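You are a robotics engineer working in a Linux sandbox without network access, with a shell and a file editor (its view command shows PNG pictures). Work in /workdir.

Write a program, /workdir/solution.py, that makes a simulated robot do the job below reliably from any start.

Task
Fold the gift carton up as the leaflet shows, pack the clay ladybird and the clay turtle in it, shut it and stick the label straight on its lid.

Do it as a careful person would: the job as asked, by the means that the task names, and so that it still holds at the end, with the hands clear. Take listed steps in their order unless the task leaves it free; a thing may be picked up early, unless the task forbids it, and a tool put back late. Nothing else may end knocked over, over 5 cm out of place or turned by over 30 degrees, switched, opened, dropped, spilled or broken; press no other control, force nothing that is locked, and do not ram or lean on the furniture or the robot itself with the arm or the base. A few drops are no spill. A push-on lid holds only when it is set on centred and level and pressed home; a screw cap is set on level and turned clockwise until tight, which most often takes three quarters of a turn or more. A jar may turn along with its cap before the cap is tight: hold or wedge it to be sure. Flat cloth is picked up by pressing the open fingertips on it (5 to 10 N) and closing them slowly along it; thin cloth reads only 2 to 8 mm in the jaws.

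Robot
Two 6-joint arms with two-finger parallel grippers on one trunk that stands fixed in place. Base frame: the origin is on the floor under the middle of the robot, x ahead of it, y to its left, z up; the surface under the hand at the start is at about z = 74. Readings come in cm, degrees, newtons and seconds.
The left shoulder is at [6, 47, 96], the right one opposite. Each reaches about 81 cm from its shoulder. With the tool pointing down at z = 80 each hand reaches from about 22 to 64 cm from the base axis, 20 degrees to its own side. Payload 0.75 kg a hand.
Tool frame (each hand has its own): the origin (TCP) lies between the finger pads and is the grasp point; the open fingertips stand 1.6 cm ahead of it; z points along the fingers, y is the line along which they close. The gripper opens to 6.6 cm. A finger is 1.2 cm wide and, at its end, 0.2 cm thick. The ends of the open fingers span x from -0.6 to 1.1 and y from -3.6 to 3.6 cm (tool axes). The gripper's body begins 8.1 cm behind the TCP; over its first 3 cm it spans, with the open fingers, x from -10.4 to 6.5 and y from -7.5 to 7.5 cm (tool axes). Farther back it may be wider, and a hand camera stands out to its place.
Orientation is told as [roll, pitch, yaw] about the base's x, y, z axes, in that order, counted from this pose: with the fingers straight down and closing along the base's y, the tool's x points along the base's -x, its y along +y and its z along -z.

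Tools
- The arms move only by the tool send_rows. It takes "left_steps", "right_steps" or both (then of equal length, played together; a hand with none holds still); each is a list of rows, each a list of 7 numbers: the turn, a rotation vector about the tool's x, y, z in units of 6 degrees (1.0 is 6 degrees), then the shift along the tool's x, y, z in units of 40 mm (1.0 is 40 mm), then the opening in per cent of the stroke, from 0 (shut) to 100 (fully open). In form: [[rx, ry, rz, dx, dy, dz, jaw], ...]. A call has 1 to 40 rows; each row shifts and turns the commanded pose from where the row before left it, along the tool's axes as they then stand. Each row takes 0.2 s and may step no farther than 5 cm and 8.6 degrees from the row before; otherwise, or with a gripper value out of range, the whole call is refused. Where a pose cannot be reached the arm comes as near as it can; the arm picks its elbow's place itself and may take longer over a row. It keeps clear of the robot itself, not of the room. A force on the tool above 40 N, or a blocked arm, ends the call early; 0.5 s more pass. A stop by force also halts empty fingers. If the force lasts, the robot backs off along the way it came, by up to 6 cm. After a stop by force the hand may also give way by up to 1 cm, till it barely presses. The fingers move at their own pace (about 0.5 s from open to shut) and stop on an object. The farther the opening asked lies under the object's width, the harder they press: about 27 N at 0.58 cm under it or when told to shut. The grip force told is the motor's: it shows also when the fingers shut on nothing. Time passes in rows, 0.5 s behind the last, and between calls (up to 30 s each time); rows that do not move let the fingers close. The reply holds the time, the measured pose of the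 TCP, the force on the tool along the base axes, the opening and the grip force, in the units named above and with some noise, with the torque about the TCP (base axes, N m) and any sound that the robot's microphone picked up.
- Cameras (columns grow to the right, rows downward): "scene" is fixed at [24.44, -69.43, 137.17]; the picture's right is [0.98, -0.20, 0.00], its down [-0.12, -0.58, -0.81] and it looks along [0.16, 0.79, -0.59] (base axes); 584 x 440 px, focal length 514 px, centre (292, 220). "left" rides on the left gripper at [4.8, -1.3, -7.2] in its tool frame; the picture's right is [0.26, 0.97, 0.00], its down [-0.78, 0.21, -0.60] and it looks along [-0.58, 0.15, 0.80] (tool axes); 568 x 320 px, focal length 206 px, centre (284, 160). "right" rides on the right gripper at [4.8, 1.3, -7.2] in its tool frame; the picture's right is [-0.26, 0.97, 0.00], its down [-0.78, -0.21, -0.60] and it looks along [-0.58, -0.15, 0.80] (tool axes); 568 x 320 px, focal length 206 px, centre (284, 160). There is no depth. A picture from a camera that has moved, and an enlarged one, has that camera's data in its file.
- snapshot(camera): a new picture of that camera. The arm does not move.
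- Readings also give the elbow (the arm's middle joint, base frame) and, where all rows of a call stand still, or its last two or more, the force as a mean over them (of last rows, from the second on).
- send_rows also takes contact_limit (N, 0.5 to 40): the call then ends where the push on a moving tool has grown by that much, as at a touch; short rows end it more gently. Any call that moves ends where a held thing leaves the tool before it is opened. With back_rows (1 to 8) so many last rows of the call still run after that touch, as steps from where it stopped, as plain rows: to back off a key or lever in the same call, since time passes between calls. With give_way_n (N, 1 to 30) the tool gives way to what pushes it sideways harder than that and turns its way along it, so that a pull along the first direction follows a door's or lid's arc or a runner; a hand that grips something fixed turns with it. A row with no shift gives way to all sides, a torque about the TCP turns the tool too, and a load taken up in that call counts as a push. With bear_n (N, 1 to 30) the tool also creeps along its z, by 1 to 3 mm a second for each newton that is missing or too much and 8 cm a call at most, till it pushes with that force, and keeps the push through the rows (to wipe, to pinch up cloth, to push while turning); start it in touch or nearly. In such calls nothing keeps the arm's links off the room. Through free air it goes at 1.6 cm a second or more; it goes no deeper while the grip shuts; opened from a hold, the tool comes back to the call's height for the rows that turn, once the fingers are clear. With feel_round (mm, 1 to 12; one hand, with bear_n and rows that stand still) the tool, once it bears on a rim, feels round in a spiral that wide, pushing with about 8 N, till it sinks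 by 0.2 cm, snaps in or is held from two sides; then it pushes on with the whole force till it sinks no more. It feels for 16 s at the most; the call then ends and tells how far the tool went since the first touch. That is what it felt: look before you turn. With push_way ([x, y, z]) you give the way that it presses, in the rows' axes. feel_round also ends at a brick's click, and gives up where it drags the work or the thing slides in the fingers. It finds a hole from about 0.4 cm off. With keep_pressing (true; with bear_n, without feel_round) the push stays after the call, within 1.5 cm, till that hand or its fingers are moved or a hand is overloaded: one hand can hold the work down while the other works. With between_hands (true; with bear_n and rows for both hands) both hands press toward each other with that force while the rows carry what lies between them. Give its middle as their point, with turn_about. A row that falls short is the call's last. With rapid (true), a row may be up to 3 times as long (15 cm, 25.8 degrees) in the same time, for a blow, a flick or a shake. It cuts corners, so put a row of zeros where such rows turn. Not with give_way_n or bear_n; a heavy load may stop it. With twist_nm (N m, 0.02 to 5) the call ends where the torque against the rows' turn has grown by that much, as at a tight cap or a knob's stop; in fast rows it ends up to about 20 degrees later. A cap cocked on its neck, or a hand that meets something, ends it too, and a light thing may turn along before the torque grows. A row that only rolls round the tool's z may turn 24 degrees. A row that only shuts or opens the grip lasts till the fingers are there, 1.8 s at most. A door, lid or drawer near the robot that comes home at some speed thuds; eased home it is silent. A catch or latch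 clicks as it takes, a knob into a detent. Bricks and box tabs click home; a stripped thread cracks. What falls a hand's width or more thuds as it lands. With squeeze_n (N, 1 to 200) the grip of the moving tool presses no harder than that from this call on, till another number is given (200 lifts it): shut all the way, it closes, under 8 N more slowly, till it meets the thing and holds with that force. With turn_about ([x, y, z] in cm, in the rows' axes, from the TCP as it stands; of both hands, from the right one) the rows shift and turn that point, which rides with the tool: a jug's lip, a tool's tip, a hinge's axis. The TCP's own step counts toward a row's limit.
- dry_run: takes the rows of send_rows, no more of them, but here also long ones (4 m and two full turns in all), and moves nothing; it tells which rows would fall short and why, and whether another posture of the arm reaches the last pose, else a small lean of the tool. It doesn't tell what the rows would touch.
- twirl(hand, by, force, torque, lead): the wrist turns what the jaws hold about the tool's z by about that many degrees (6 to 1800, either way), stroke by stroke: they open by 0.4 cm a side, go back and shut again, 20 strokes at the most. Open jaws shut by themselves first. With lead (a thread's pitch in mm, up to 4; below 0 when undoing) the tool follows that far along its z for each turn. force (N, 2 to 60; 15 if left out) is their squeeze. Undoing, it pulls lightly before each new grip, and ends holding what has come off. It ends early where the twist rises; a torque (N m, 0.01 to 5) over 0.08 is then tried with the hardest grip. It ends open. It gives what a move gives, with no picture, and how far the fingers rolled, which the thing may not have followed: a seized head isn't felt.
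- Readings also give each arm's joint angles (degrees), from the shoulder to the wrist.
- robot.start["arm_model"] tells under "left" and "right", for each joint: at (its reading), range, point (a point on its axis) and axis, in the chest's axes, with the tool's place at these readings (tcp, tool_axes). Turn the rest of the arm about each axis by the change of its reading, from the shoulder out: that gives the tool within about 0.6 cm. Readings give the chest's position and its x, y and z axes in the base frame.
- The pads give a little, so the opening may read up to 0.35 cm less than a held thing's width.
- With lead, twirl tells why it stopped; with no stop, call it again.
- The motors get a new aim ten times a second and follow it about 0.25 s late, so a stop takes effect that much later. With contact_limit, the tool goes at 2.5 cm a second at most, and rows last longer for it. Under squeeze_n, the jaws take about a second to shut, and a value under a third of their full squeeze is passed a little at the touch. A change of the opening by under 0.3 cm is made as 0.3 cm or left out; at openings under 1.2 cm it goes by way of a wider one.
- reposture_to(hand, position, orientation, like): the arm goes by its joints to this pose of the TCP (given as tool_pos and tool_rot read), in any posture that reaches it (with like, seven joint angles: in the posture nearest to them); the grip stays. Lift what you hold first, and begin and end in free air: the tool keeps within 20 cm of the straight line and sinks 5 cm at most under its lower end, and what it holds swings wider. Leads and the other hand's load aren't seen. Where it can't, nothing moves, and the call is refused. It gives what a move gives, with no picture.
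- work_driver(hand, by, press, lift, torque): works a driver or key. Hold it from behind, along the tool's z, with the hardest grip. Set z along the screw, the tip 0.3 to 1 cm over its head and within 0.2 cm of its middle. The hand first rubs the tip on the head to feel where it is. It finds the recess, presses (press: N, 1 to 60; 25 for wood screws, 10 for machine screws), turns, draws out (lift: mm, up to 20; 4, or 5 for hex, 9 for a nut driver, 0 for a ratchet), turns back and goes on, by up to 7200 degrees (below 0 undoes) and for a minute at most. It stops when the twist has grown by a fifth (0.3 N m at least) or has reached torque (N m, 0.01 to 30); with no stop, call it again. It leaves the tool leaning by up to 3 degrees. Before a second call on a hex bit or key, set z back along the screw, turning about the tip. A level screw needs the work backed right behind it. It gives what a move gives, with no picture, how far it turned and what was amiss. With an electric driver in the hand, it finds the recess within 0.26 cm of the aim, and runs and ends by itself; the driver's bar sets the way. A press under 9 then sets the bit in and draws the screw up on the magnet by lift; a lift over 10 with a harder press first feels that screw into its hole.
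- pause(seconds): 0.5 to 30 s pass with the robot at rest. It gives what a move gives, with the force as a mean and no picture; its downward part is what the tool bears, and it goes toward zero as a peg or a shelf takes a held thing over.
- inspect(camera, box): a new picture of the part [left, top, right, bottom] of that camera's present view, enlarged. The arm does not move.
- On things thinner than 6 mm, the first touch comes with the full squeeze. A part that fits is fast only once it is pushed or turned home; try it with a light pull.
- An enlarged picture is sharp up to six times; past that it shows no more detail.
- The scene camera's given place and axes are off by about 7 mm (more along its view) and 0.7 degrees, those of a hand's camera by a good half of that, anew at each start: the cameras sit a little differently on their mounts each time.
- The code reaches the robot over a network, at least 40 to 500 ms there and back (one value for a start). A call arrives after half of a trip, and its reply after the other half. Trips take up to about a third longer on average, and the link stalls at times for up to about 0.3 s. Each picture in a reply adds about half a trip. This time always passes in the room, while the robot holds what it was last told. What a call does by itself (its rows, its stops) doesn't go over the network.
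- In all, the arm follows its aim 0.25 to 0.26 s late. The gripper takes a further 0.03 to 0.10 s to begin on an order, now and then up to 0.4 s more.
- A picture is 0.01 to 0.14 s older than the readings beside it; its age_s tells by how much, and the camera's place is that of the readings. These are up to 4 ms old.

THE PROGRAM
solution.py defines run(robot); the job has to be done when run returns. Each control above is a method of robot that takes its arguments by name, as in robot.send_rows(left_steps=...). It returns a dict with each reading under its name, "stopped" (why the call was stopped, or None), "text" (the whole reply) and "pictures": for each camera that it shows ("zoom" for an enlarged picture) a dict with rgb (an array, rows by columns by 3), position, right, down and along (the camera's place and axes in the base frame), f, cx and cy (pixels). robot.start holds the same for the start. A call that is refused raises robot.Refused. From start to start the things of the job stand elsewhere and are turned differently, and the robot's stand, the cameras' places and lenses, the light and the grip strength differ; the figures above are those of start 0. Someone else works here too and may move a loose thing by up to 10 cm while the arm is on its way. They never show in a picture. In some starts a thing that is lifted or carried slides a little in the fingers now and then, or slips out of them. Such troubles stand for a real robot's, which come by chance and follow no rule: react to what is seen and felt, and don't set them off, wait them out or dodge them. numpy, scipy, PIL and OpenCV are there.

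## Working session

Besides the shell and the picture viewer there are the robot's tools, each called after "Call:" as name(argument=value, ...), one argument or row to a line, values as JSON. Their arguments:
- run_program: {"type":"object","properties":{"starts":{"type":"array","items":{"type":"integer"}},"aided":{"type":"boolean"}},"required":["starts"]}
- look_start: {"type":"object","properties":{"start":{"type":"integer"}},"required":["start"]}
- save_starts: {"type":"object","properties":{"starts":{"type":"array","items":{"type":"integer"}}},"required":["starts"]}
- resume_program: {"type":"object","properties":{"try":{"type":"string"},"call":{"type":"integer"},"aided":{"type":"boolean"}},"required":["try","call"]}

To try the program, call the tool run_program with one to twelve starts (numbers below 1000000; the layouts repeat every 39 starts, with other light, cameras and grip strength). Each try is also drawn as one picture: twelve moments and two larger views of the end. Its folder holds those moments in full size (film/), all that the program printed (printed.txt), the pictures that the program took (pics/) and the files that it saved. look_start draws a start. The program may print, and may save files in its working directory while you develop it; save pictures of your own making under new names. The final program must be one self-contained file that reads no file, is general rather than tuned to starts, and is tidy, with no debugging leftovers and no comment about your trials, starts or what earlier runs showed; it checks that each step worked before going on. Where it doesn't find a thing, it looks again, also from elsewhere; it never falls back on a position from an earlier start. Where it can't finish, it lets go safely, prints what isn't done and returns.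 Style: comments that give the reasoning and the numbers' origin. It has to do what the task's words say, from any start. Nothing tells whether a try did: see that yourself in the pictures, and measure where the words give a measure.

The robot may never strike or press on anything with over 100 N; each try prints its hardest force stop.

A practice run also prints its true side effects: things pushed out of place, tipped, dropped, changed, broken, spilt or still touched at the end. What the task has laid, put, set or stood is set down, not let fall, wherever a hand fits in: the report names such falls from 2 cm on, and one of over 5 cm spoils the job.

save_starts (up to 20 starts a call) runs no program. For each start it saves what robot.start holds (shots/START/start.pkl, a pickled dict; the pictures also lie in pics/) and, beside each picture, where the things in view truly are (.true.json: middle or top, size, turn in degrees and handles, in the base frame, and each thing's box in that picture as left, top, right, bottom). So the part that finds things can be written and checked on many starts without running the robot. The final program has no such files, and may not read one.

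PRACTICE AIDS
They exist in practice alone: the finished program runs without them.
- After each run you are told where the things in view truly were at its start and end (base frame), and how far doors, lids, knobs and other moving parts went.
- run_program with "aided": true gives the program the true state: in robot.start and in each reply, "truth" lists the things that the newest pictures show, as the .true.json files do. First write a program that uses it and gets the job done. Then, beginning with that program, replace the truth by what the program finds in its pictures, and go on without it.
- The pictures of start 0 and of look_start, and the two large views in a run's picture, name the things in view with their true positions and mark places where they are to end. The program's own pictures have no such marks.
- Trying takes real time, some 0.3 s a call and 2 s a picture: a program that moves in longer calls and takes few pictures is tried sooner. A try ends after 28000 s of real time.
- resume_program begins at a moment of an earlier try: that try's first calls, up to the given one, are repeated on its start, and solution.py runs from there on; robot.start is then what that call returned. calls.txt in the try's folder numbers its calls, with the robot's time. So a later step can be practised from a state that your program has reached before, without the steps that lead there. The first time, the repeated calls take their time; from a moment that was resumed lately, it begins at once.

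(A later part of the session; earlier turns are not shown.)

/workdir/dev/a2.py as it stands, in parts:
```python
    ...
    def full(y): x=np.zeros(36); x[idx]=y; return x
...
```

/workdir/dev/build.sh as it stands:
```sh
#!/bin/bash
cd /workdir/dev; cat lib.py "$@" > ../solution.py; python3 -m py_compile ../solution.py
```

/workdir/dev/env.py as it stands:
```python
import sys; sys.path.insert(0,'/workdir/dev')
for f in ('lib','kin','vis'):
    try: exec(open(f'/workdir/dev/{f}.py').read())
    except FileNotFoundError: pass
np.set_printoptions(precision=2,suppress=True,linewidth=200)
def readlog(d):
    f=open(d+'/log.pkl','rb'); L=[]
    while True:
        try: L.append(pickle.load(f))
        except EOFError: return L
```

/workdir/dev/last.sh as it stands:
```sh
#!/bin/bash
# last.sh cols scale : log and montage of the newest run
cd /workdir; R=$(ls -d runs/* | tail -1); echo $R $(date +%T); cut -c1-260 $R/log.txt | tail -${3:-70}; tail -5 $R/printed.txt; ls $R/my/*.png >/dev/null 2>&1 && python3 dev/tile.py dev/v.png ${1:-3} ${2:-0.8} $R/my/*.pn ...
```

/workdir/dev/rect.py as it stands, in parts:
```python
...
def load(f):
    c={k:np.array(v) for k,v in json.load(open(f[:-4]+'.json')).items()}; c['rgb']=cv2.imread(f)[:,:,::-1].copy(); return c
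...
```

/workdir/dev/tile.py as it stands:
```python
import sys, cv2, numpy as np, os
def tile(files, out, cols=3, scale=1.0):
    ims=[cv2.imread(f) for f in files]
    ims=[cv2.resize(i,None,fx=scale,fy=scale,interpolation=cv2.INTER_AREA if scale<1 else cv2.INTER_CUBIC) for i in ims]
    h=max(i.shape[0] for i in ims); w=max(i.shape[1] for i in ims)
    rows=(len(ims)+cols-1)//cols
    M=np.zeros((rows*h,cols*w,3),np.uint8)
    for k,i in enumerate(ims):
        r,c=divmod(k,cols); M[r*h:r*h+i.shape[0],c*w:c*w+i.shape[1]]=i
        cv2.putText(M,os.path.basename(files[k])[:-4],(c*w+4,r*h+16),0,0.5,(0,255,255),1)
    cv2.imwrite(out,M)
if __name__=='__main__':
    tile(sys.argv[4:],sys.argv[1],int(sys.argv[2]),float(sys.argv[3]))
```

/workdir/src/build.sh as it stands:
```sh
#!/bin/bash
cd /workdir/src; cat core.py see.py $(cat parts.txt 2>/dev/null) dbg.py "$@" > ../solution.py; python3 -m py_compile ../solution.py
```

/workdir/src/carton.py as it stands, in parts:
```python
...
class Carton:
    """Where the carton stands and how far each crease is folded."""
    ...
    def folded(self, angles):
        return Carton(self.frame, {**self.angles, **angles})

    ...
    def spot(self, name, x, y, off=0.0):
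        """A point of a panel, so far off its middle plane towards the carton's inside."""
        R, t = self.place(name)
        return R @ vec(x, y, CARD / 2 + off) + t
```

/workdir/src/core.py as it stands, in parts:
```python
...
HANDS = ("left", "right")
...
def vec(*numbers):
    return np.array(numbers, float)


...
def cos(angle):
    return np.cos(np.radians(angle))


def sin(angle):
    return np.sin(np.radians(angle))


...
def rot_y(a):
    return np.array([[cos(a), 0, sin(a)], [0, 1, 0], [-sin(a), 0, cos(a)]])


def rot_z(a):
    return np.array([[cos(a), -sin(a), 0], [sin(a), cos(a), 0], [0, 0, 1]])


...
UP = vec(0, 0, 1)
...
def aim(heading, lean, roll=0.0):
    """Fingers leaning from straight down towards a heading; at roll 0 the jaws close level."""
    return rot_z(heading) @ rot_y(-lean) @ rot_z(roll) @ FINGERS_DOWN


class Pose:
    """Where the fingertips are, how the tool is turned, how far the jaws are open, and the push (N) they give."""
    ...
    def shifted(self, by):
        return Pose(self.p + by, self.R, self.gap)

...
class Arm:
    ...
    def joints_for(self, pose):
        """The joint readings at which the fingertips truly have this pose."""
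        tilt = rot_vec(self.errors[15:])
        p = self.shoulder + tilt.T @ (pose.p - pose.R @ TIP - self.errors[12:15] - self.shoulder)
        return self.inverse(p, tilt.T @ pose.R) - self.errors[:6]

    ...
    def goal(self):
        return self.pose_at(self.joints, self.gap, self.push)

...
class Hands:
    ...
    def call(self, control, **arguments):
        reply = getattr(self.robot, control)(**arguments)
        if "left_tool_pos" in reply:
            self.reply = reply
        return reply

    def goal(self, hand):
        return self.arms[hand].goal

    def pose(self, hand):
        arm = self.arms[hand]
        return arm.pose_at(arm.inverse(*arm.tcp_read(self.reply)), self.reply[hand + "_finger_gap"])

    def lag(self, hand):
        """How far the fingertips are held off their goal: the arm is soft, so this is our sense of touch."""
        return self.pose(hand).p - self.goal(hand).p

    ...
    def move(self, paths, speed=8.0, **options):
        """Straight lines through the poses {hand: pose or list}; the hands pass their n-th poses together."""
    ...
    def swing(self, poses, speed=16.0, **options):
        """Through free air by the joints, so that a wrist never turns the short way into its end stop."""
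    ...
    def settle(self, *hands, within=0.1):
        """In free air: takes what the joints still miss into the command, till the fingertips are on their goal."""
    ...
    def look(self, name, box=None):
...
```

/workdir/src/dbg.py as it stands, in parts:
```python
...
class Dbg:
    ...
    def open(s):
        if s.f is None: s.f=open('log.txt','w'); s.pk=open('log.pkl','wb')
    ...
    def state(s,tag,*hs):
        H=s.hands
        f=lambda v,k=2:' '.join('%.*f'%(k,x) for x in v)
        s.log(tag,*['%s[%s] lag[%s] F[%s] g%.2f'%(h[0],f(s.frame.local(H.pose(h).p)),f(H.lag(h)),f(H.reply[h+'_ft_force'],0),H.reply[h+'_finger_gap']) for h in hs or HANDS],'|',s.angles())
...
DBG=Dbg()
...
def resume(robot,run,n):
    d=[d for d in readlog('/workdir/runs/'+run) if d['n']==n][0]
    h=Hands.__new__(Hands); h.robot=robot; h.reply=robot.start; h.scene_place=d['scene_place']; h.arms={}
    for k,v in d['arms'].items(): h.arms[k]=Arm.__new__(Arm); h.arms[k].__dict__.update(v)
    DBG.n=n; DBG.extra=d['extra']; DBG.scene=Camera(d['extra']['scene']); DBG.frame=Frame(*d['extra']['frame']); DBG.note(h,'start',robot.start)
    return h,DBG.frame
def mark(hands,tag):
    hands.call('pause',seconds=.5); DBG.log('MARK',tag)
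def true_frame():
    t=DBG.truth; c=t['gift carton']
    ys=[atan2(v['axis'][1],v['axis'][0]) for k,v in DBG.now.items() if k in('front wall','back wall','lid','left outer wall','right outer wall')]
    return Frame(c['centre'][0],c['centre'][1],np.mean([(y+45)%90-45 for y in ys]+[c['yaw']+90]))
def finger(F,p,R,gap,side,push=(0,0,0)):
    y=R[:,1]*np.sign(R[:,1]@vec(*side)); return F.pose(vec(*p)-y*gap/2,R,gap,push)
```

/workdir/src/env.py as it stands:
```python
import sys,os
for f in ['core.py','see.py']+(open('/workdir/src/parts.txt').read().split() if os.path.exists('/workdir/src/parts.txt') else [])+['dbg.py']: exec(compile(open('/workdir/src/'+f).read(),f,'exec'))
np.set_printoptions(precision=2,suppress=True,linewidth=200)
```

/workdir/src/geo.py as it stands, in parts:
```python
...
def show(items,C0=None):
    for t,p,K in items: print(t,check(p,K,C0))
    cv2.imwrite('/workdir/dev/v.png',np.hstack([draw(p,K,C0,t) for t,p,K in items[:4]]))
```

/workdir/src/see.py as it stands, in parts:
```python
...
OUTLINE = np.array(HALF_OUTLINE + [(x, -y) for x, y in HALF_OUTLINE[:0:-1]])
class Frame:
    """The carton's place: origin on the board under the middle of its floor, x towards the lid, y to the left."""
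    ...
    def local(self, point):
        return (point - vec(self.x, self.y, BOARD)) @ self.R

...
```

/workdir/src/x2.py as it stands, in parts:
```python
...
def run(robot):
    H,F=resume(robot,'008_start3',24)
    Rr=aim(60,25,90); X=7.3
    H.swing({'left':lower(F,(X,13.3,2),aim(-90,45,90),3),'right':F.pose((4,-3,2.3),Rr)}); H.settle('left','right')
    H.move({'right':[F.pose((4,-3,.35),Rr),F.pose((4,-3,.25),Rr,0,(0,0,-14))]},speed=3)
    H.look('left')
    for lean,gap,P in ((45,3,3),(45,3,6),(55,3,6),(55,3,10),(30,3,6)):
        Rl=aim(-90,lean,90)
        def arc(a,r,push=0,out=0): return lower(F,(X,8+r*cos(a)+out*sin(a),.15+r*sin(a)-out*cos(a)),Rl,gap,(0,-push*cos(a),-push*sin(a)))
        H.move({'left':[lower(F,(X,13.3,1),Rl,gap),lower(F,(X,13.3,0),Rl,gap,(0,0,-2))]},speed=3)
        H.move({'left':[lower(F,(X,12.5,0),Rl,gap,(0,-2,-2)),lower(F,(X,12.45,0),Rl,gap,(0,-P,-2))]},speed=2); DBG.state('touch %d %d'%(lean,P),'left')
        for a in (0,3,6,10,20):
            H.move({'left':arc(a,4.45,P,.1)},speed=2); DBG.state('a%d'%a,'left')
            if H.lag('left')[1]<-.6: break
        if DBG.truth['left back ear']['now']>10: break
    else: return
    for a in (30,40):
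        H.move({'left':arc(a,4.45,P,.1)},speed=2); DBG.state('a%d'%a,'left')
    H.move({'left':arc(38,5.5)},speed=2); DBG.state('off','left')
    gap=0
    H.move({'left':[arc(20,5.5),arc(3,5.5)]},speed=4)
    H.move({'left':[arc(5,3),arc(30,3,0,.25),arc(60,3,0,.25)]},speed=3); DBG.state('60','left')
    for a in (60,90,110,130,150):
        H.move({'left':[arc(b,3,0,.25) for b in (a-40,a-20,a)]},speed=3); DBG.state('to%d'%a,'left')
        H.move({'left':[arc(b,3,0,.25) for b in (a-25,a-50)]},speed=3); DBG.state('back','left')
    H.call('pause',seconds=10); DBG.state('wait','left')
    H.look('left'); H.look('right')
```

Call:
resume_program(
  try="runs/016_start3",
  call=34,
  aided=true,
)

```text
start 3: the program ran to its end; ended at 144 s after 31 calls; force stops 0; side effects: gift is still touched; picture: runs/017_start3/film.png
truly, at the start (base frame, cm): gift carton middle [33.5, 0.1, 74.7], turned -90.0 degrees; clay ladybird middle [50.1, 21.9, 75.5], turned -81.0 degrees; gift carton inside top [33.9, 0.1, 74.9], turned -90.0 degrees; clay turtle middle [49.0, 34.8, 75.5], turned -90.0 degrees; label middle [43.9, -32.0, 82.1], turned -90.0 degrees; gift carton right outer wall middle [33.4, -11.2, 74.7], turned to 0.0 degrees (shut 90.0, open 0.0); gift carton right wall top middle [33.4, -14.5, 74.7], turned to -0.0 degrees (shut 90.0, open 0.0); gift carton right inner wall middle [33.4, -17.7, 74.7], turned to -0.0 degrees (shut 90.0, open 0.0); gift carton right front ear middle [25.7, -10.0, 74.7], turned to -0.0 degrees (shut 90.0, open 0.0); gift carton right back ear middle [41.1, -10.1, 74.7], turned to 0.0 degrees (shut 90.0, open 0.0); gift carton front wall middle [25.7, 0.1, 74.7], turned to 0.0 degrees (shut 90.0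, open 0.0); gift carton back wall middle [41.4, 0.0, 74.7], turned to -0.0 degrees (shut 90.0, open 0.0); blue craft board middle [41.0, 0.0, 74.3], turned -90.0 degrees; gift carton left inner wall middle [33.6, 17.8, 74.7], turned to -0.0 degrees (shut 90.0, open 0.0); gift carton right lid wing middle [49.0, -9.3, 74.7], turned to 0.0 degrees (shut 90.0, open 0.0); gift carton left wall top middle [33.5, 14.6, 74.7], turned to -0.0 degrees (shut 90.0, open 0.0)
truly, at the end (base frame, cm): gift carton middle [37.1, -5.2, 74.7], turned -94.0 degrees; clay ladybird middle [50.2, 21.8, 75.5], turned -81.0 degrees; gift carton inside top [37.5, -5.2, 74.9], turned -94.0 degrees; clay turtle middle [49.1, 34.8, 75.5], turned -90.0 degrees; label middle [44.0, -32.0, 82.1], turned -90.0 degrees; gift carton back wall middle [44.9, -5.7, 74.8], turned to 0.1 degrees (shut 90.0, open 0.0); blue craft board middle [41.0, 0.0, 74.3], turned -90.0 degrees; gift carton front wall middle [29.3, -4.6, 74.8], turned to 2.0 degrees (shut 90.0, open 0.0); gift carton right back ear middle [44.0, -15.8, 74.8], turned to 0.0 degrees (shut 90.0, open 0.0); gift carton left front ear middle [30.1, 5.5, 74.8], turned to 0.0 degrees (shut 90.0, open 0.0); gift carton right outer wall middle [36.2, -16.4, 74.8], turned to 0.1 degrees (shut 90.0, open 0.0); gift carton left outer wall middle [37.9, 6.1, 74.8], turned to 0.1 degrees (shut 90.0, open 0.0); gift carton left back ear middle [45.5, 4.4, 74.8], turned to 0.0 degrees (shut 90.0, open 0.0); gift carton lid middle [52.6, -6.3, 74.8], turned to -0.0 degrees (shut 90.0, open 0.0); gift carton left wall top middle [38.2, 9.4, 74.8], turned to 0.2 degrees (shut 90.0, open 0.0); gift carton right wall top middle [36.0, -19.7, 74.8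], turned to 0.1 degrees (shut 90.0, open 0.0)
truly, parts that move: gift carton right outer wall turns from 90 (shut) to 0 (open) degrees: 0 at the start, 0 to 0.1 on the way, 0.1 at the end; gift carton right wall top turns from 90 (shut) to 0 (open) degrees: -0 at the start, -0 to 0.1 on the way, 0.1 at the end; gift carton right inner wall turns from 90 (shut) to 0 (open) degrees: -0 at the start, -0 to -0 on the way, -0 at the end; gift carton right front ear turns from 90 (shut) to 0 (open) degrees: -0 at the start, -0 to -0 on the way, 0 at the end; gift carton right back ear turns from 90 (shut) to 0 (open) degrees: 0 at the start, 0 to 0 on the way, 0 at the end; gift carton front wall turns from 90 (shut) to 0 (open) degrees: 0 at the start, 0 to 17 on the way, 2 at the end; gift carton back wall turns from 90 (shut) to 0 (open) degrees: -0 at the start, -0 to 0.1 on the way, 0.1 at the end; gift carton left inner wall turns from 90 (shut) to 0 (open) degrees: -0 at the start, -0 to -0 on the way, -0 at the end
```

```bash
cd /workdir && dev/last.sh
```

```text
runs/017_start3 09:09:11
40 held l[-9.62 2.53 2.33] lag[0.10 0.03 0.01] F[-4 10 2] g4.00 r[3.00 -0.58 0.46] lag[-0.01 -0.08 -0.09] F[-2 -2 26] g0.00 |  C0.0,0.0,0.1 y-0 t0
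41 MARK held
42 touch 4 l[-8.56 2.62 0.31] lag[0.16 0.11 -0.02] F[-13 10 4] g4.22 |  C0.0,0.0,0.1 y-0 t0
43 a0 l[-8.56 2.61 0.31] lag[0.17 0.10 -0.02] F[-12 8 4] g4.22 |  C0.0,0.0,0.1 y-0 t0
44 a5 l[-8.56 2.61 0.36] lag[0.15 0.10 -0.47] F[-8 -2 -7] g4.22 |  C0.0,0.0,0.1 y-0 t0
45 a10 l[-8.55 2.61 0.70] lag[0.10 0.11 -0.63] F[-3 -12 -9] g4.18 | fw=4 C0.1,0.0,0.1 y-0 t0
46 a15 l[-8.53 2.61 1.14] lag[0.03 0.11 -0.70] F[-4 -10 -9] g4.18 | fw=8 C0.1,0.0,0.1 y-0 t0
47 a20 l[-8.45 2.62 1.49] lag[-0.05 0.12 -0.83] F[-6 -7 -10] g4.18 | fw=12 C0.1,0.0,0.1 y-0 t0
48 a25 l[-5.03 4.16 2.31] lag[3.24 1.56 -0.47] F[0 -0 -6] g4.00 |  C0.1,0.0,0.1 y-0 t0
50 touch 7 l[-8.06 2.65 0.56] lag[0.66 0.13 0.23] F[-15 1 6] g4.37 |  C0.4,-0.1,0.1 y-1 t0
51 a0 l[-8.05 2.65 0.56] lag[0.67 0.13 0.23] F[-19 12 4] g4.37 |  C0.4,-0.1,0.1 y-1 t0
52 a5 l[-7.89 2.71 0.59] lag[0.82 0.19 -0.24] F[-13 -2 -5] g4.37 |  C0.5,-0.1,0.1 y-1 t0
53 a10 l[-7.86 2.75 0.70] lag[0.80 0.22 -0.63] F[-12 -3 -8] g4.29 | fw=1 C0.6,-0.1,0.1 y-2 t0
54 a15 l[-7.79 2.77 1.22] lag[0.76 0.25 -0.62] F[-10 -7 -7] g4.29 | fw=6 C0.6,-0.1,0.1 y-2 t0
55 a20 l[-7.71 2.79 1.59] lag[0.70 0.27 -0.73] F[-11 -2 -9] g4.29 | fw=10 C0.6,-0.1,0.1 y-2 t0
56 a25 l[-7.59 2.81 1.93] lag[0.63 0.29 -0.86] F[-11 -5 -9] g4.29 | fw=14 C0.6,-0.1,0.1 y-2 t0
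57 a30 l[-7.47 2.85 2.29] lag[0.54 0.34 -0.95] F[-10 -3 -8] g4.25 | fw=17 C0.7,-0.1,0.1 y-2 t0
58 a45 l[-3.15 5.01 3.59] lag[4.02 2.38 -0.87] F[-3 5 -6] g4.03 | fw=2 C0.7,-0.1,0.1 y-2 t0
59 a60 l[-3.19 4.73 4.33] lag[2.79 2.14 -1.07] F[-11 20 -1] g4.03 | fw=2 C0.7,-0.1,0.1 y-2 t0
60 a75 l[-3.20 4.42 4.54] lag[1.38 1.88 -1.46] F[-12 24 -1] g4.03 | fw=2 C0.7,-0.2,0.1 y-2 t0
61 a90 l[-3.06 3.88 4.73] lag[-0.00 1.38 -1.50] F[-14 27 1] g4.03 | fw=2 C0.7,-0.2,0.1 y-2 t0
62 a105 l[-2.74 3.30 4.85] lag[-1.20 0.84 -1.21] F[-16 31 4] g4.03 | fw=2 C0.8,-0.4,0.1 y-2 t0
63 off l[-2.91 4.15 5.05] lag[0.40 1.64 -2.17] F[-1 7 -13] g4.03 | fw=2 C0.8,-0.4,0.1 y-2 t0
65 wait l[-2.79 3.81 5.95] lag[0.51 1.30 -1.27] F[3 2 -7] g4.03 | fw=2 C0.9,-0.5,0.1 y-2 t0
```

```bash
cd /workdir && cat > src/x4.py <<'E'
def run(robot):
    H,F=resume(robot,'017_start3',41); H.look('left'); K=Carton(F)
    Rl=rot_y(-8)@aim(-90,0,0); Rr=aim(70,35,0); Y=2.5; gap=4
    def edge(a,push,out=0,down=0,t=0,off=-.1):
        k=K.folded({'front':a}); return finger(F,k.spot('front',-10.7-out,Y,off),Rl,gap,(-1,0,0),(push*cos(a)+t*sin(a),0,-push*sin(a)-down+t*cos(a)))
    hold=lambda c:F.pose((3,-.5,.55),Rr,0,(-c,0,-24))
    push=11
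    H.move({'left':[edge(0,0,1).shifted(UP),edge(0,0,.5,0),edge(0,0,0,1),edge(0,3,0,1)]},speed=2); DBG.state('touch')
    H.move({'left':edge(0,push,0,2),'right':hold(6)}); DBG.state('pushed')
    for a in (5,10,15,20,25,30,40,50):
        H.move({'left':edge(a,push,t=min(a,20)*.15)},speed=2); DBG.state('a%d'%a,'left')
        if H.lag('left')[0]>1.5: return
    H.move({'left':edge(50,5),'right':hold(0)}); DBG.state('eased','left')
    H.move({'left':edge(45,0,1)},speed=2); DBG.state('off','left')
    Rl=rot_y(-25)@aim(-90,20,0)
    H.move({'left':[edge(30,0,1.5),edge(10,0,1),edge(10,0,-.5),edge(30,0,-.8,off=-.15)]},speed=3); DBG.state('under','left')
    for a in (45,60,75,90,100,110,100,90,80,70,60):
        Rl=rot_y(-np.interp(a,(45,90,110),(35,10,0)))@aim(-90,20,0)
        H.move({'left':edge(a,0,-1,off=-.15)},speed=3); DBG.state('a%d'%a,'left')
    H.look('left'); H.call('pause',seconds=20); DBG.state('wait','left')
E
src/build.sh x4.py
```

```text
(no output)
```

Call:
resume_program(
  try="runs/017_start3",
  call=41,
  aided=true,
)

```text
start 3: the program ran to its end; ended at 94 s after 4 calls; force stops 0; side effects: gift is still touched; picture: runs/018_start3/film.png
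truly, at the start (base frame, cm): gift carton middle [33.5, 0.1, 74.7], turned -90.0 degrees; clay ladybird middle [50.1, 21.9, 75.5], turned -81.0 degrees; gift carton inside top [33.9, 0.1, 74.9], turned -90.0 degrees; clay turtle middle [49.0, 34.8, 75.5], turned -90.0 degrees; label middle [43.9, -32.0, 82.1], turned -90.0 degrees; gift carton right outer wall middle [33.4, -11.2, 74.7], turned to 0.0 degrees (shut 90.0, open 0.0); gift carton right wall top middle [33.4, -14.5, 74.7], turned to -0.0 degrees (shut 90.0, open 0.0); gift carton right inner wall middle [33.4, -17.7, 74.7], turned to -0.0 degrees (shut 90.0, open 0.0); gift carton right front ear middle [25.7, -10.0, 74.7], turned to -0.0 degrees (shut 90.0, open 0.0); gift carton right back ear middle [41.1, -10.1, 74.7], turned to 0.0 degrees (shut 90.0, open 0.0); gift carton front wall middle [25.7, 0.1, 74.7], turned to 0.0 degrees (shut 90.0, open 0.0); gift carton back wall middle [41.4, 0.0, 74.7], turned to -0.0 degrees (shut 90.0, open 0.0); blue craft board middle [41.0, 0.0, 74.3], turned -90.0 degrees; gift carton left inner wall middle [33.6, 17.8, 74.7], turned to -0.0 degrees (shut 90.0, open 0.0); gift carton right lid wing middle [49.0, -9.3, 74.7], turned to 0.0 degrees (shut 90.0, open 0.0); gift carton left wall top middle [33.5, 14.6, 74.7], turned to -0.0 degrees (shut 90.0, open 0.0)
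truly, at the end (base frame, cm): gift carton middle [40.7, -5.0, 74.7], turned -104.0 degrees; clay ladybird middle [50.1, 21.9, 75.5], turned -81.0 degrees; gift carton inside top [41.1, -5.1, 74.9], turned -104.0 degrees; clay turtle middle [49.0, 34.8, 75.5], turned -90.0 degrees; label middle [43.9, -32.0, 82.1], turned -90.0 degrees; gift carton left front ear middle [35.6, 6.7, 74.8], turned to 0.0 degrees (shut 90.0, open 0.0); gift carton front wall middle [33.1, -3.1, 74.8], turned to 0.7 degrees (shut 90.0, open 0.0); blue craft board middle [41.0, 0.0, 74.3], turned -90.0 degrees; gift carton left outer wall middle [43.4, 6.0, 74.7], turned to 0.0 degrees (shut 90.0, open 0.0); gift carton back wall middle [48.3, -6.8, 74.7], turned to -0.0 degrees (shut 90.0, open 0.0); gift carton right outer wall middle [37.9, -15.9, 74.7], turned to -0.0 degrees (shut 90.0, open 0.0); gift carton right front ear middle [30.8, -12.9, 74.8], turned to 0.0 degrees (shut 90.0, open 0.0); gift carton left wall top middle [44.2, 9.2, 74.8], turned to 0.2 degrees (shut 90.0, open 0.0); gift carton right back ear middle [45.7, -16.6, 74.8], turned to 0.0 degrees (shut 90.0, open 0.0); gift carton right wall top middle [37.2, -19.1, 74.8], turned to 0.1 degrees (shut 90.0, open 0.0); gift carton left inner wall middle [44.9, 12.3, 74.8], turned to 0.0 degrees (shut 90.0, open 0.0)
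truly, parts that move: gift carton right outer wall turns from 90 (shut) to 0 (open) degrees: 0 at the start, 0 to 0.2 on the way, -0 at the end; gift carton right wall top turns from 90 (shut) to 0 (open) degrees: -0 at the start, -0 to 0.1 on the way, 0.1 at the end; gift carton right inner wall turns from 90 (shut) to 0 (open) degrees: -0 at the start, -0 to -0 on the way, -0 at the end; gift carton right front ear turns from 90 (shut) to 0 (open) degrees: -0 at the start, -0 to -0 on the way, 0 at the end; gift carton right back ear turns from 90 (shut) to 0 (open) degrees: 0 at the start, 0 to 0 on the way, 0 at the end; gift carton front wall turns from 90 (shut) to 0 (open) degrees: 0 at the start, 0 to 0.7 on the way, 0.7 at the end; gift carton back wall turns from 90 (shut) to 0 (open) degrees: -0 at the start, -0 to -0 on the way, -0 at the end; gift carton left inner wall turns from 90 (shut) to 0 (open) degrees: -0 at the start, -0 to -0 on the way, 0 at the end
```

```bash
cd /workdir && dev/last.sh
```

```text
runs/018_start3 09:11:14
43 touch l[-8.60 2.62 0.30] lag[0.13 0.12 -0.02] F[-14 14 5] g4.18 r[3.01 -0.61 0.45] lag[0.01 -0.11 -0.10] F[-1 -0 27] g0.00 |  C0.0,0.0,0.1 y-0 t0
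44 !! ['stopped in row 4 (left hand): the arm was blocked (hand on something outside); the commanded pose is now the measured one']
44 pushed l[-8.09 2.48 0.42] lag[-0.05 -0.13 0.32] F[-3 7 -0] g4.07 r[3.25 -0.81 0.55] lag[0.04 -0.08 0.10] F[-2 -2 -0] g0.00 |  C0.7,-0.2,0.1 y-1 t0
45 a5 l[0.07 6.49 1.65] lag[8.89 3.71 0.81] F[6 -11 -6] g4.03 | fw=1 C4.5,-0.2,0.1 y-12 t0
```

```bash
cd /workdir
cat > /tmp/a.py <<'E'
import sys; sys.path.insert(0,'/workdir/src')
from geo import *
for r in (90,-90): print(r,aim(-90,60,r)[:,0],aim(60,40,r)[:,0], aim(-90,60,r)[:,1])
F=Frame(33.5,0,0); K=Carton(F)
it=[]
for a in (0,30,70,112):
    k=K.folded({'back':a,'left back ear':20*cos(min(a,60))}); R=aim(-90,64,90-a)
    p=k.spot('back',9.7,8.6 if a<40 else 7,-.15)
    it.append(('b%d'%a,{'left':finger(F,p,R,6.6,(sin(a),0,-cos(a))),'right':F.pose((-1.5,0,.3),aim(60,40,90))},k))
    print(ARMS['left'].joints_for(it[-1][1]['left']),ARMS['right'].joints_for(it[-1][1]['right']))
show(it)
E
python3 /tmp/a.py
```

```text
90 [-1. -0. -0.] [ 0.87 -0.5  -0.  ] [ 0.    0.5  -0.87]
-90 [ 1.  0. -0.] [-0.87  0.5  -0.  ] [ 0.   -0.5   0.87]
[-28.62  47.27  99.04 -98.29  52.88  52.36] [  61.85   37.42  108.29 -168.22    5.82   79.69]
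[ -29.98   41.8   105.4  -100.2    52.28   83.62] [  61.85   37.42  108.29 -168.22    5.82   79.69]
[ -34.25   37.69  113.03 -106.98   50.97  128.64] [  61.85   37.42  108.29 -168.22    5.82   79.69]
[ -36.22   38.4   120.35 -114.87   53.06 -179.46] [  61.85   37.42  108.29 -168.22    5.82   79.69]
b0 ['l.f+/back 0.2', 'l.f+/left back ear -0.1', 'l.rail/board 0.5', 'r UNREACH [  62.   37.  108. -168.    6.   80.]', 'r.f+/floor -0.1', 'r.f-/floor 0.1', 'r.d405/stand -0.3']
b30 ['l.f+/back 0.2', 'l.f+/left back ear -0.0', 'r UNREACH [  62.   37.  108. -168.    6.   80.]', 'r.f+/floor -0.1', 'r.f-/floor 0.1', 'r.d405/stand -0.3']
b70 ['l.f+/back -0.2', 'l.f+/lid -0.0', 'l.f+/left back ear -0.1', 'l.f+/left wing -0.6', 'r UNREACH [  62.   37.  108. -168.    6.   80.]', 'r.f+/floor -0.1', 'r.f-/floor 0.1', 'r.d405/stand -0.3']
b112 ['l UNREACH [ -36.   38.  120. -115.   53. -179.]', 'l.f+/back 0.0', 'l.f+/lid 0.1', 'l.f+/left back ear 0.2', 'l.f+/left wing 0.1', 'l.cam/left inner 0.9', 'r UNREACH [  62.   37.  108. -168.    6.   80.]', 'r.f+/floor -0.1', 'r.f-/floor 0.1', 'r.rail/lid -0.3', 'r.rail/tuck 0.3', 'r.cam/lid 0.9', 'r.cam/right wing 0.7', 'r.d405/stand -0.3']
```

View /workdir/dev/v.png

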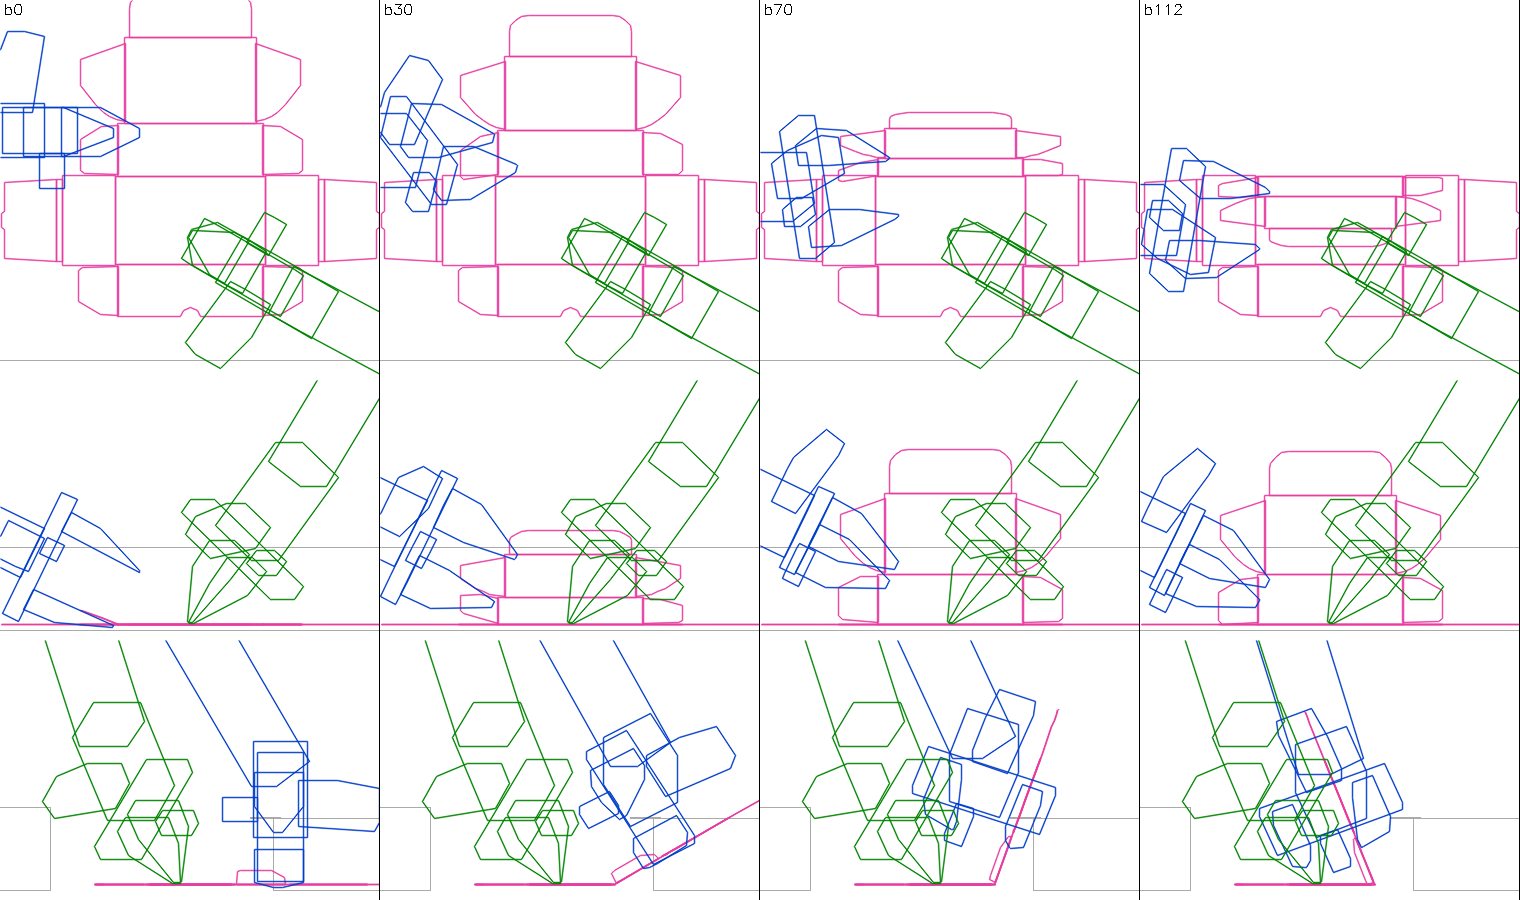

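```bash
cd /workdir && cat > /tmp/a.py <<'E'
import sys; sys.path.insert(0,'/workdir/src')
from geo import *
import json,glob
im=np.full((620,1000,3),255,np.uint8); S=10
pr=lambda P:np.round(np.array(P)[...,::-1]*-S+(520,400)).astype(np.int32)
cv2.polylines(im,[pr(OUTLINE)],True,(160,60,230))
LAY={}
for s in range(39):
    T={}
    for f in glob.glob('shots/%d/pics/*.true.json'%s):
        d=json.load(open(f))
        for t in (d if isinstance(d,list) else d['things']): T[t['name']]=t
    if 'gift carton' not in T: print(s,'no'); continue
    C=vec(*T['gift carton']['centre'][:2]); LAY[s]=T
    for n,col in (('clay ladybird',(0,0,220)),('clay turtle',(0,150,0))):
        if n in T:
            t=T[n]; c=vec(*t['centre'][:2])-C; a=np.linspace(0,360,30)
            E=np.c_[t['size'][0]/2*cos(a),t['size'][1]/2*sin(a)]@rot_z(t['yaw'])[:2,:2].T+c
            cv2.polylines(im,[pr(E)],True,col); cv2.putText(im,str(s),tuple(pr(c)+(-8,4)),0,.4,col)
    print(s,C,end='; ')
pickle.dump(LAY,open('dev/lay.pkl','wb'))
for x in range(-20,40,10): cv2.line(im,tuple(pr((x,-50))),tuple(pr((x,50))),(220,220,220))
for y in range(-40,60,10): cv2.line(im,tuple(pr((-20,y))),tuple(pr((40,y))),(220,220,220))
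cv2.rectangle(im,tuple(pr((9.2,-26))),tuple(pr((21,-38))),(0,0,0)); cv2.rectangle(im,tuple(pr((-14,-44))),tuple(pr((29,44))),(255,0,0))
cv2.imwrite('dev/v.png',im)
E
python3 /tmp/a.py
```

```text
0 [28.6  1.7]; 1 [33.3  9.7]; 2 [33.2 -2. ]; 3 [33.5  0.1]; 4 [33.6 15.4]; 5 [29.  3.]; 6 [33.3  1.5]; 7 [34. -2.]; 8 [33.7  5.8]; 9 [28.   5.9]; 10 [28.4  1.7]; 11 [33.4 -6.1]; 12 [28.4  8.7]; 13 [33.8 13.2]; 14 [34.  3.]; 15 [28.8 -5.2]; 16 [33.7 10.8]; 17 [34. 13.]; 18 [38.9 -0.4]; 19 [28.  -4.2]; 20 [34. 13.]; 21 [33.7  8.6]; 22 [29. 13.]; 23 [28.7 -2.8]; 24 [29.   6.3]; 25 [28.4 -5.6]; 26 [33.6  4.6]; 27 [29. 13.]; 28 [33.4  4.4]; 29 [34. -2.]; 30 [29. -2.]; 31 [29. 13.]; 32 [38.8 -0.9]; 33 [33.6  0. ]; 34 [38.8  1.1]; 35 [28.6 -5.1]; 36 [34. -2.]; 37 [34. -2.]; 38 [29.  8.]; 
```

View /workdir/dev/v.png

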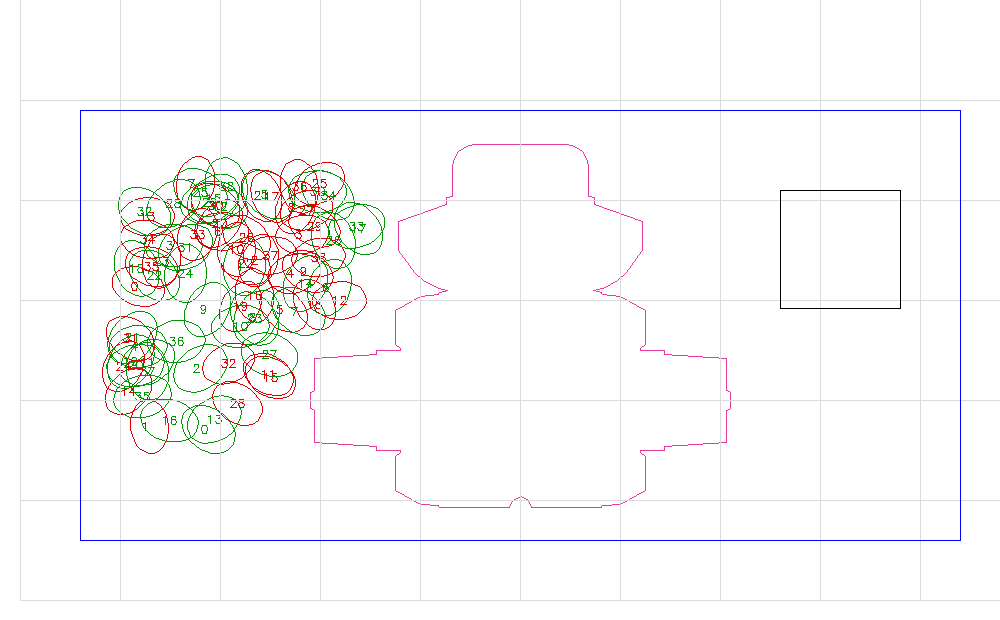

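```bash
cd /workdir && cat > /tmp/a.py <<'E'
import sys; sys.path.insert(0,'/workdir/src')
from geo import *
for y in (-6,15):
  F=Frame(33.5,y,0); K=Carton(F)
  it=[]
  for a,Y in ((0,-13.3),(0,-8.6),(40,-8.6),(85,-7)):
    k=K.folded({'back':a,'right back ear':20*cos(min(a,60))}); R=aim(75,62,90+min(a,45))
    p=k.spot('back',9.5,Y,-.15)+(0,0,.2)
    it.append(('b%d'%a,{'right':finger(F,p,R,6.6,(sin(a),0,-cos(a))),'left':F.pose((1.5,1,.3),aim(-50,30,-90))},k))
    print(ARMS['left'].joints_for(it[-1][1]['left']),ARMS['right'].joints_for(it[-1][1]['right']))
  show(it)
E
python3 /tmp/a.py
```

```text
[-63.57  46.16  82.89  17.76  22.62  61.72] [ 18.68  38.28 120.8  111.52  52.17 112.1 ]
[-63.57  46.16  82.89  17.76  22.62  61.72] [ 25.83  39.6  116.73 116.99  48.57 113.9 ]
[-63.57  46.16  82.89  17.76  22.62  61.72] [ 28.3   33.6  123.87 120.57  48.27  71.94]
[-63.57  46.16  82.89  17.76  22.62  61.72] [ 33.71  29.07 128.89 126.98  46.84  64.84]
b0 ['r.rail/feeder 0.6', 'r.wrist/feeder 0.3', 'l.f+/floor 0.0', 'l.f-/floor 0.0']
b0 ['r.f+/back 0.2', 'r.f+/right back ear -0.6', 'r.rail/right inner 0.5', 'l.f+/floor 0.0', 'l.f-/floor 0.0']
b40 ['r.f+/back 0.2', 'r.f+/right back ear -0.8', 'l.f+/floor 0.0', 'l.f-/floor 0.0']
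b85 ['r.f+/back -0.4', 'r.f+/right back ear -0.7', 'r.f+/right wing 0.0', 'r.cam/right wing 0.5', 'l.f+/floor 0.0', 'l.f-/floor 0.0']
[ -46.4    25.65  128.01 -153.49    4.03 -113.34] [ 44.73  48.89  92.36 124.06  32.5  125.97]
[ -46.4    25.65  128.01 -153.49    4.03 -113.34] [ 48.66  53.29  81.99 120.62  27.08 133.3 ]
[ -46.4    25.65  128.01 -153.49    4.03 -113.34] [ 51.56  47.72  88.87 127.14  26.14  88.34]
[ -46.4    25.65  128.01 -153.49    4.03 -113.34] [ 55.96  44.69  91.43 133.79  23.51  79.53]
b0 ['r.rail/feeder 0.6', 'r.wrist/feeder 0.3', 'l UNREACH [ -46.   26.  128. -153.    4. -113.]', 'l.f+/floor 0.0', 'l.f-/floor 0.0']
b0 ['r.f+/back 0.2', 'r.f+/right back ear -0.6', 'r.rail/right inner 0.5', 'l UNREACH [ -46.   26.  128. -153.    4. -113.]', 'l.f+/floor 0.0', 'l.f-/floor 0.0']
b40 ['r.f+/back 0.2', 'r.f+/right back ear -0.8', 'l UNREACH [ -46.   26.  128. -153.    4. -113.]', 'l.f+/floor 0.0', 'l.f-/floor 0.0']
b85 ['r.f+/back -0.4', 'r.f+/right back ear -0.7', 'r.f+/right wing 0.0', 'r.cam/right wing 0.5', 'l UNREACH [ -46.   26.  128. -153.    4. -113.]', 'l.f+/floor 0.0', 'l.f-/floor 0.0']
```

```bash
cd /workdir && cat > src/x5.py <<'E'
def run(robot):
    H,F=resume(robot,'008_start3',24); K=Carton(F)
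    Rh=aim(-50,30,-90); hp=(1.5,1)
    R=aim(72,60,90); G=6.6; dn=(0,0,-1)
    def edge(a,push,out=0,down=0,t=0,X=7.8):
        k=K.folded({'right back ear':a}); return finger(F,k.spot('right back ear',X,-12.6-out,0.03),R,G,dn,(0,push*cos(a)+t*sin(a),-push*sin(a)-down+t*cos(a)))
    H.swing({'right':edge(0,0,1).shifted(8*UP),'left':F.pose((*hp,5),Rh)})
    H.move({'right':edge(0,0,1).shifted(1.5*UP),'left':F.pose((*hp,1.5),Rh)}); H.settle(*HANDS)
    H.move({'left':[F.pose((*hp,.4),Rh),F.pose((*hp,.4),Rh,0,(0,0,-24))]},speed=3)
    H.look('right'); H.look('scene'); DBG.state('held'); mark(H,'held')
    push=7
    H.move({'right':[edge(0,0,.6,0),edge(0,0,0,1),edge(0,push,0,2)],'left':[H.goal('left')]*2+[F.pose((*hp,.4),Rh,0,(0,-3,-24))]},speed=2); DBG.state('touch')
    for a in (10,20,30,40):
        H.move({'right':edge(a,push,t=min(a,20)*.1)},speed=2); DBG.state('a%d'%a,'right')
        if H.lag('right')[1]>1.: return
    H.move({'right':[edge(35,2),edge(30,0,.8)],'left':F.pose((*hp,.4),Rh,0,(0,0,-24))},speed=3); DBG.state('off','right')
    H.move({'right':[edge(10,0,.8),edge(0,0,.6,1),edge(0,1,-1,0,X=8.5)]},speed=3); DBG.state('under','right')
    def root(a,Y,t=0):
        k=K.folded({'back':a}); return finger(F,k.spot('back',9.5,Y,0.05-a*.003),aim(72,62,90+min(a,45)),G,(sin(a),0,-cos(a)),(-t*sin(a),0,t*cos(a)))
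    H.move({'right':root(0,-8.9)},speed=3); DBG.state('wedged','right'); H.look('right'); H.look('scene')
    for a in (5,10,20,30,45,60,75,85):
        H.move({'right':root(a,np.interp(a,(0,45),(-8.9,-7)),min(a,20)*.17)},speed=3); DBG.state('w%d'%a,'right')
    H.look('right'); H.look('left'); H.look('scene')
    H.move({'right':[root(70,-7),root(55,-7)]},speed=3); DBG.state('back','right')
E
src/build.sh x5.py
```

```text
(no output)
```

Call:
resume_program(
  try="runs/008_start3",
  call=24,
  aided=true,
)

```text
start 3: the program ran to its end; ended at 110 s after 32 calls; force stops 0; side effects: gift is still touched; gift right back ear is still touched; picture: runs/019_start3/film.png
truly, at the start (base frame, cm): gift carton middle [33.5, 0.1, 74.7], turned -90.0 degrees; clay ladybird middle [50.1, 21.9, 75.5], turned -81.0 degrees; gift carton inside top [33.9, 0.1, 74.9], turned -90.0 degrees; clay turtle middle [49.0, 34.8, 75.5], turned -90.0 degrees; label middle [43.9, -32.0, 82.1], turned -90.0 degrees; gift carton right outer wall middle [33.4, -11.2, 74.7], turned to 0.0 degrees (shut 90.0, open 0.0); gift carton right wall top middle [33.4, -14.5, 74.7], turned to -0.0 degrees (shut 90.0, open 0.0); gift carton right inner wall middle [33.4, -17.7, 74.7], turned to -0.0 degrees (shut 90.0, open 0.0); gift carton right front ear middle [25.7, -10.0, 74.7], turned to -0.0 degrees (shut 90.0, open 0.0); gift carton right back ear middle [41.1, -10.1, 74.7], turned to 0.0 degrees (shut 90.0, open 0.0); gift carton front wall middle [25.7, 0.1, 74.7], turned to 0.0 degrees (shut 90.0, open 0.0); gift carton back wall middle [41.4, 0.0, 74.7], turned to -0.0 degrees (shut 90.0, open 0.0); blue craft board middle [41.0, 0.0, 74.3],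 turned -90.0 degrees; gift carton left inner wall middle [33.6, 17.8, 74.7], turned to -0.0 degrees (shut 90.0, open 0.0); gift carton right lid wing middle [49.0, -9.3, 74.7], turned to 0.0 degrees (shut 90.0, open 0.0); gift carton left wall top middle [33.5, 14.6, 74.7], turned to -0.0 degrees (shut 90.0, open 0.0)
truly, at the end (base frame, cm): gift carton middle [33.4, 0.3, 74.7], turned -90.0 degrees; clay ladybird middle [50.1, 21.9, 75.5], turned -81.0 degrees; gift carton inside top [33.8, 0.3, 74.9], turned -90.0 degrees; clay turtle middle [49.0, 34.8, 75.5], turned -90.0 degrees; label middle [43.9, -32.0, 82.1], turned -90.0 degrees; gift carton right back ear middle [41.1, -8.3, 76.8], turned to 75.7 degrees (shut 90.0, open 0.0); blue craft board middle [41.0, 0.1, 74.3], turned -90.0 degrees; gift carton back wall middle [41.2, 0.3, 74.7], turned to -0.0 degrees (shut 90.0, open 0.0); gift carton front wall middle [25.6, 0.3, 74.7], turned to 0.0 degrees (shut 90.0, open 0.0); gift carton left outer wall middle [33.4, 11.6, 74.8], turned to 0.0 degrees (shut 90.0, open 0.0); gift carton right outer wall middle [33.4, -11.0, 74.7], turned to 0.0 degrees (shut 90.0, open 0.0); gift carton left back ear middle [41.1, 10.4, 74.7], turned to 0.0 degrees (shut 90.0, open 0.0); gift carton left front ear middle [25.7, 10.4, 74.7], turned to 0.0 degrees (shut 90.0, open 0.0); gift carton right wall top middle [33.4, -14.3, 74.7], turned to -0.0 degrees (shut 90.0, open 0.0); gift carton left wall top middle [33.4, 14.9, 74.8], turned to -0.0 degrees (shut 90.0, open 0.0); gift carton right lid wing middle [48.9, -9.1, 74.7], turned to 0.0 degrees (shut 90.0, open 0.0)
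truly, parts that move: gift carton right outer wall turns from 90 (shut) to 0 (open) degrees: 0 at the start, 0 to 0 on the way, 0 at the end; gift carton right wall top turns from 90 (shut) to 0 (open) degrees: -0 at the start, -0 to -0 on the way, -0 at the end; gift carton right inner wall turns from 90 (shut) to 0 (open) degrees: -0 at the start, -0 to -0 on the way, -0 at the end; gift carton right front ear turns from 90 (shut) to 0 (open) degrees: -0 at the start, -0 to -0 on the way, 0 at the end; gift carton right back ear turns from 90 (shut) to 0 (open) degrees: 0 at the start, 0 to 115.4 on the way, 75.7 at the end; gift carton front wall turns from 90 (shut) to 0 (open) degrees: 0 at the start, 0 to 0 on the way, 0 at the end; gift carton back wall turns from 90 (shut) to 0 (open) degrees: -0 at the start, -0 to 7.5 on the way, -0 at the end; gift carton left inner wall turns from 90 (shut) to 0 (open) degrees: -0 at the start, -0 to -0 on the way, -0 at the end
```

```bash
cd /workdir && dev/last.sh
```

```text
runs/019_start3 09:22:54
33 held l[1.37 1.35 0.21] lag[-0.12 0.35 -0.19] F[-0 -1 22] g0.00 r[8.26 -12.18 4.50] lag[-0.05 -0.15 -0.04] F[5 4 -9] g6.59 |  C-0.1,0.2,0.1 y0 t0
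34 MARK held
35 touch l[1.37 1.35 0.21] lag[-0.13 0.35 -0.19] F[-0 6 28] g0.00 r[7.76 -10.83 2.95] lag[-0.55 0.21 -0.08] F[-2 -13 4] g6.59 |  C-0.1,0.2,0.1 y0 t0
36 a10 r[7.62 -10.74 3.69] lag[-0.69 0.22 -0.15] F[6 -8 -10] g6.59 | rbe=7 C-0.1,0.2,0.1 y0 t0
37 a20 r[7.60 -10.52 4.55] lag[-0.71 0.23 -0.06] F[2 -11 -5] g6.59 | rbe=19 C-0.1,0.2,0.1 y0 t0
38 a30 r[7.61 -10.02 5.56] lag[-0.69 0.39 0.23] F[-3 -13 -2] g6.59 | rbe=33 C-0.1,0.2,0.1 y0 t0
39 a40 r[7.57 -9.36 6.27] lag[-0.74 0.58 0.28] F[1 -8 -2] g6.59 | rbe=45 C-0.1,0.2,0.1 y0 t0
40 off r[8.33 -11.27 5.64] lag[0.02 -0.17 -0.10] F[7 5 -8] g6.59 | rbe=20 C-0.1,0.2,0.1 y0 t0
41 under r[8.72 -9.60 3.31] lag[-0.28 0.44 0.27] F[-6 -4 5] g6.59 | rbe=20 C-0.1,0.2,0.1 y0 t0
42 wedged r[10.06 -7.54 3.20] lag[0.08 -0.11 0.09] F[-6 -6 4] g6.59 | rbe=25 C-0.1,0.2,0.1 y0 t0
45 w5 r[9.86 -7.34 3.28] lag[0.17 -0.21 -0.21] F[8 5 -10] g6.59 | rbe=28 C-0.1,0.2,0.1 y0 t0
46 w10 r[9.55 -7.19 3.58] lag[0.20 -0.34 -0.26] F[7 3 -12] g6.59 | bw=3 rbe=32 C-0.1,0.2,0.1 y0 t0
47 w20 r[8.89 -6.87 4.16] lag[0.29 -0.55 -0.29] F[8 2 -14] g6.59 | bw=8 rbe=49 C-0.1,0.2,0.1 y0 t0
48 w30 r[7.69 -5.98 4.95] lag[-0.06 -0.13 0.01] F[7 3 -8] g6.59 | rbe=97 C-0.1,0.2,0.1 y0 t0
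49 w45 r[5.65 -4.78 5.56] lag[-0.68 0.47 0.16] F[7 4 -9] g6.59 | rbe=115 C-0.1,0.2,0.1 y0 t0
50 w60 r[4.25 -4.62 6.04] lag[-1.18 0.63 -0.09] F[6 4 -6] g6.59 | rbe=114 C-0.1,0.3,0.1 y0 t0
51 w75 r[2.52 -4.36 6.32] lag[-1.85 0.89 -0.29] F[6 5 -8] g6.59 | rbe=62 C-0.1,0.3,0.1 y0 t0
52 w85 r[1.66 -4.40 6.43] lag[-1.96 0.86 -0.35] F[7 6 -8] g6.59 | rbe=61 C-0.1,0.3,0.1 y0 t0
56 back r[4.60 -4.16 6.85] lag[-1.15 1.08 0.93] F[-15 -8 18] g6.33 | rbe=75 C-0.1,0.3,0.1 y0 t0
```

```bash
cd /workdir && cat > src/x5.py <<'E'
def run(robot):
    H,F=resume(robot,'019_start3',42); H.look('scene'); F=DBG.frame=true_frame(); K=Carton(F)
    G=6.6; hold=H.goal('left')
    def root(a,Y,t=0,push=0,lean=62,roll=0,X=9.8):
        k=K.folded({'back':a}); return finger(F,k.spot('back',X,Y,0.05-a*.003),aim(72,lean,90+roll),G,(sin(a),0,-cos(a)-.5),(-t*sin(a),push,t*cos(a)))
    def tip():
        p=H.pose('right'); y=p.R[:,1]*np.sign(p.R[2,1]); return ' '.join('%.2f'%v for v in F.local(p.p-y*p.gap/2))
    for push in (0,4,8,12):
        H.move({'right':root(0,-7.3,0,push),'left':Pose(hold.p,hold.R,0,(0,-push/2,-24))},speed=2); DBG.state('push%d '%push+tip(),'right')
        if H.lag('right')[1]>-.2: break
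    H.look('right')
    for a in (5,10,15,20,25,30,40,50):
        H.move({'right':root(a,-7.3,min(a,20)*.2,push*max(0,1-a/20),62+min(a,30)*.4),'left':hold},speed=3); DBG.state('w%d '%a+tip(),'right')
    H.look('right'); H.look('left'); H.look('scene')
    for a in (40,30,20,10,5,10,15,20,25,30,40,50):
        H.move({'right':root(a,-7.3,0,0,62+min(a,30)*.4)},speed=3); DBG.state('w%d '%a+tip(),'right')
E
src/build.sh x5.py
```

```text
(no output)
```

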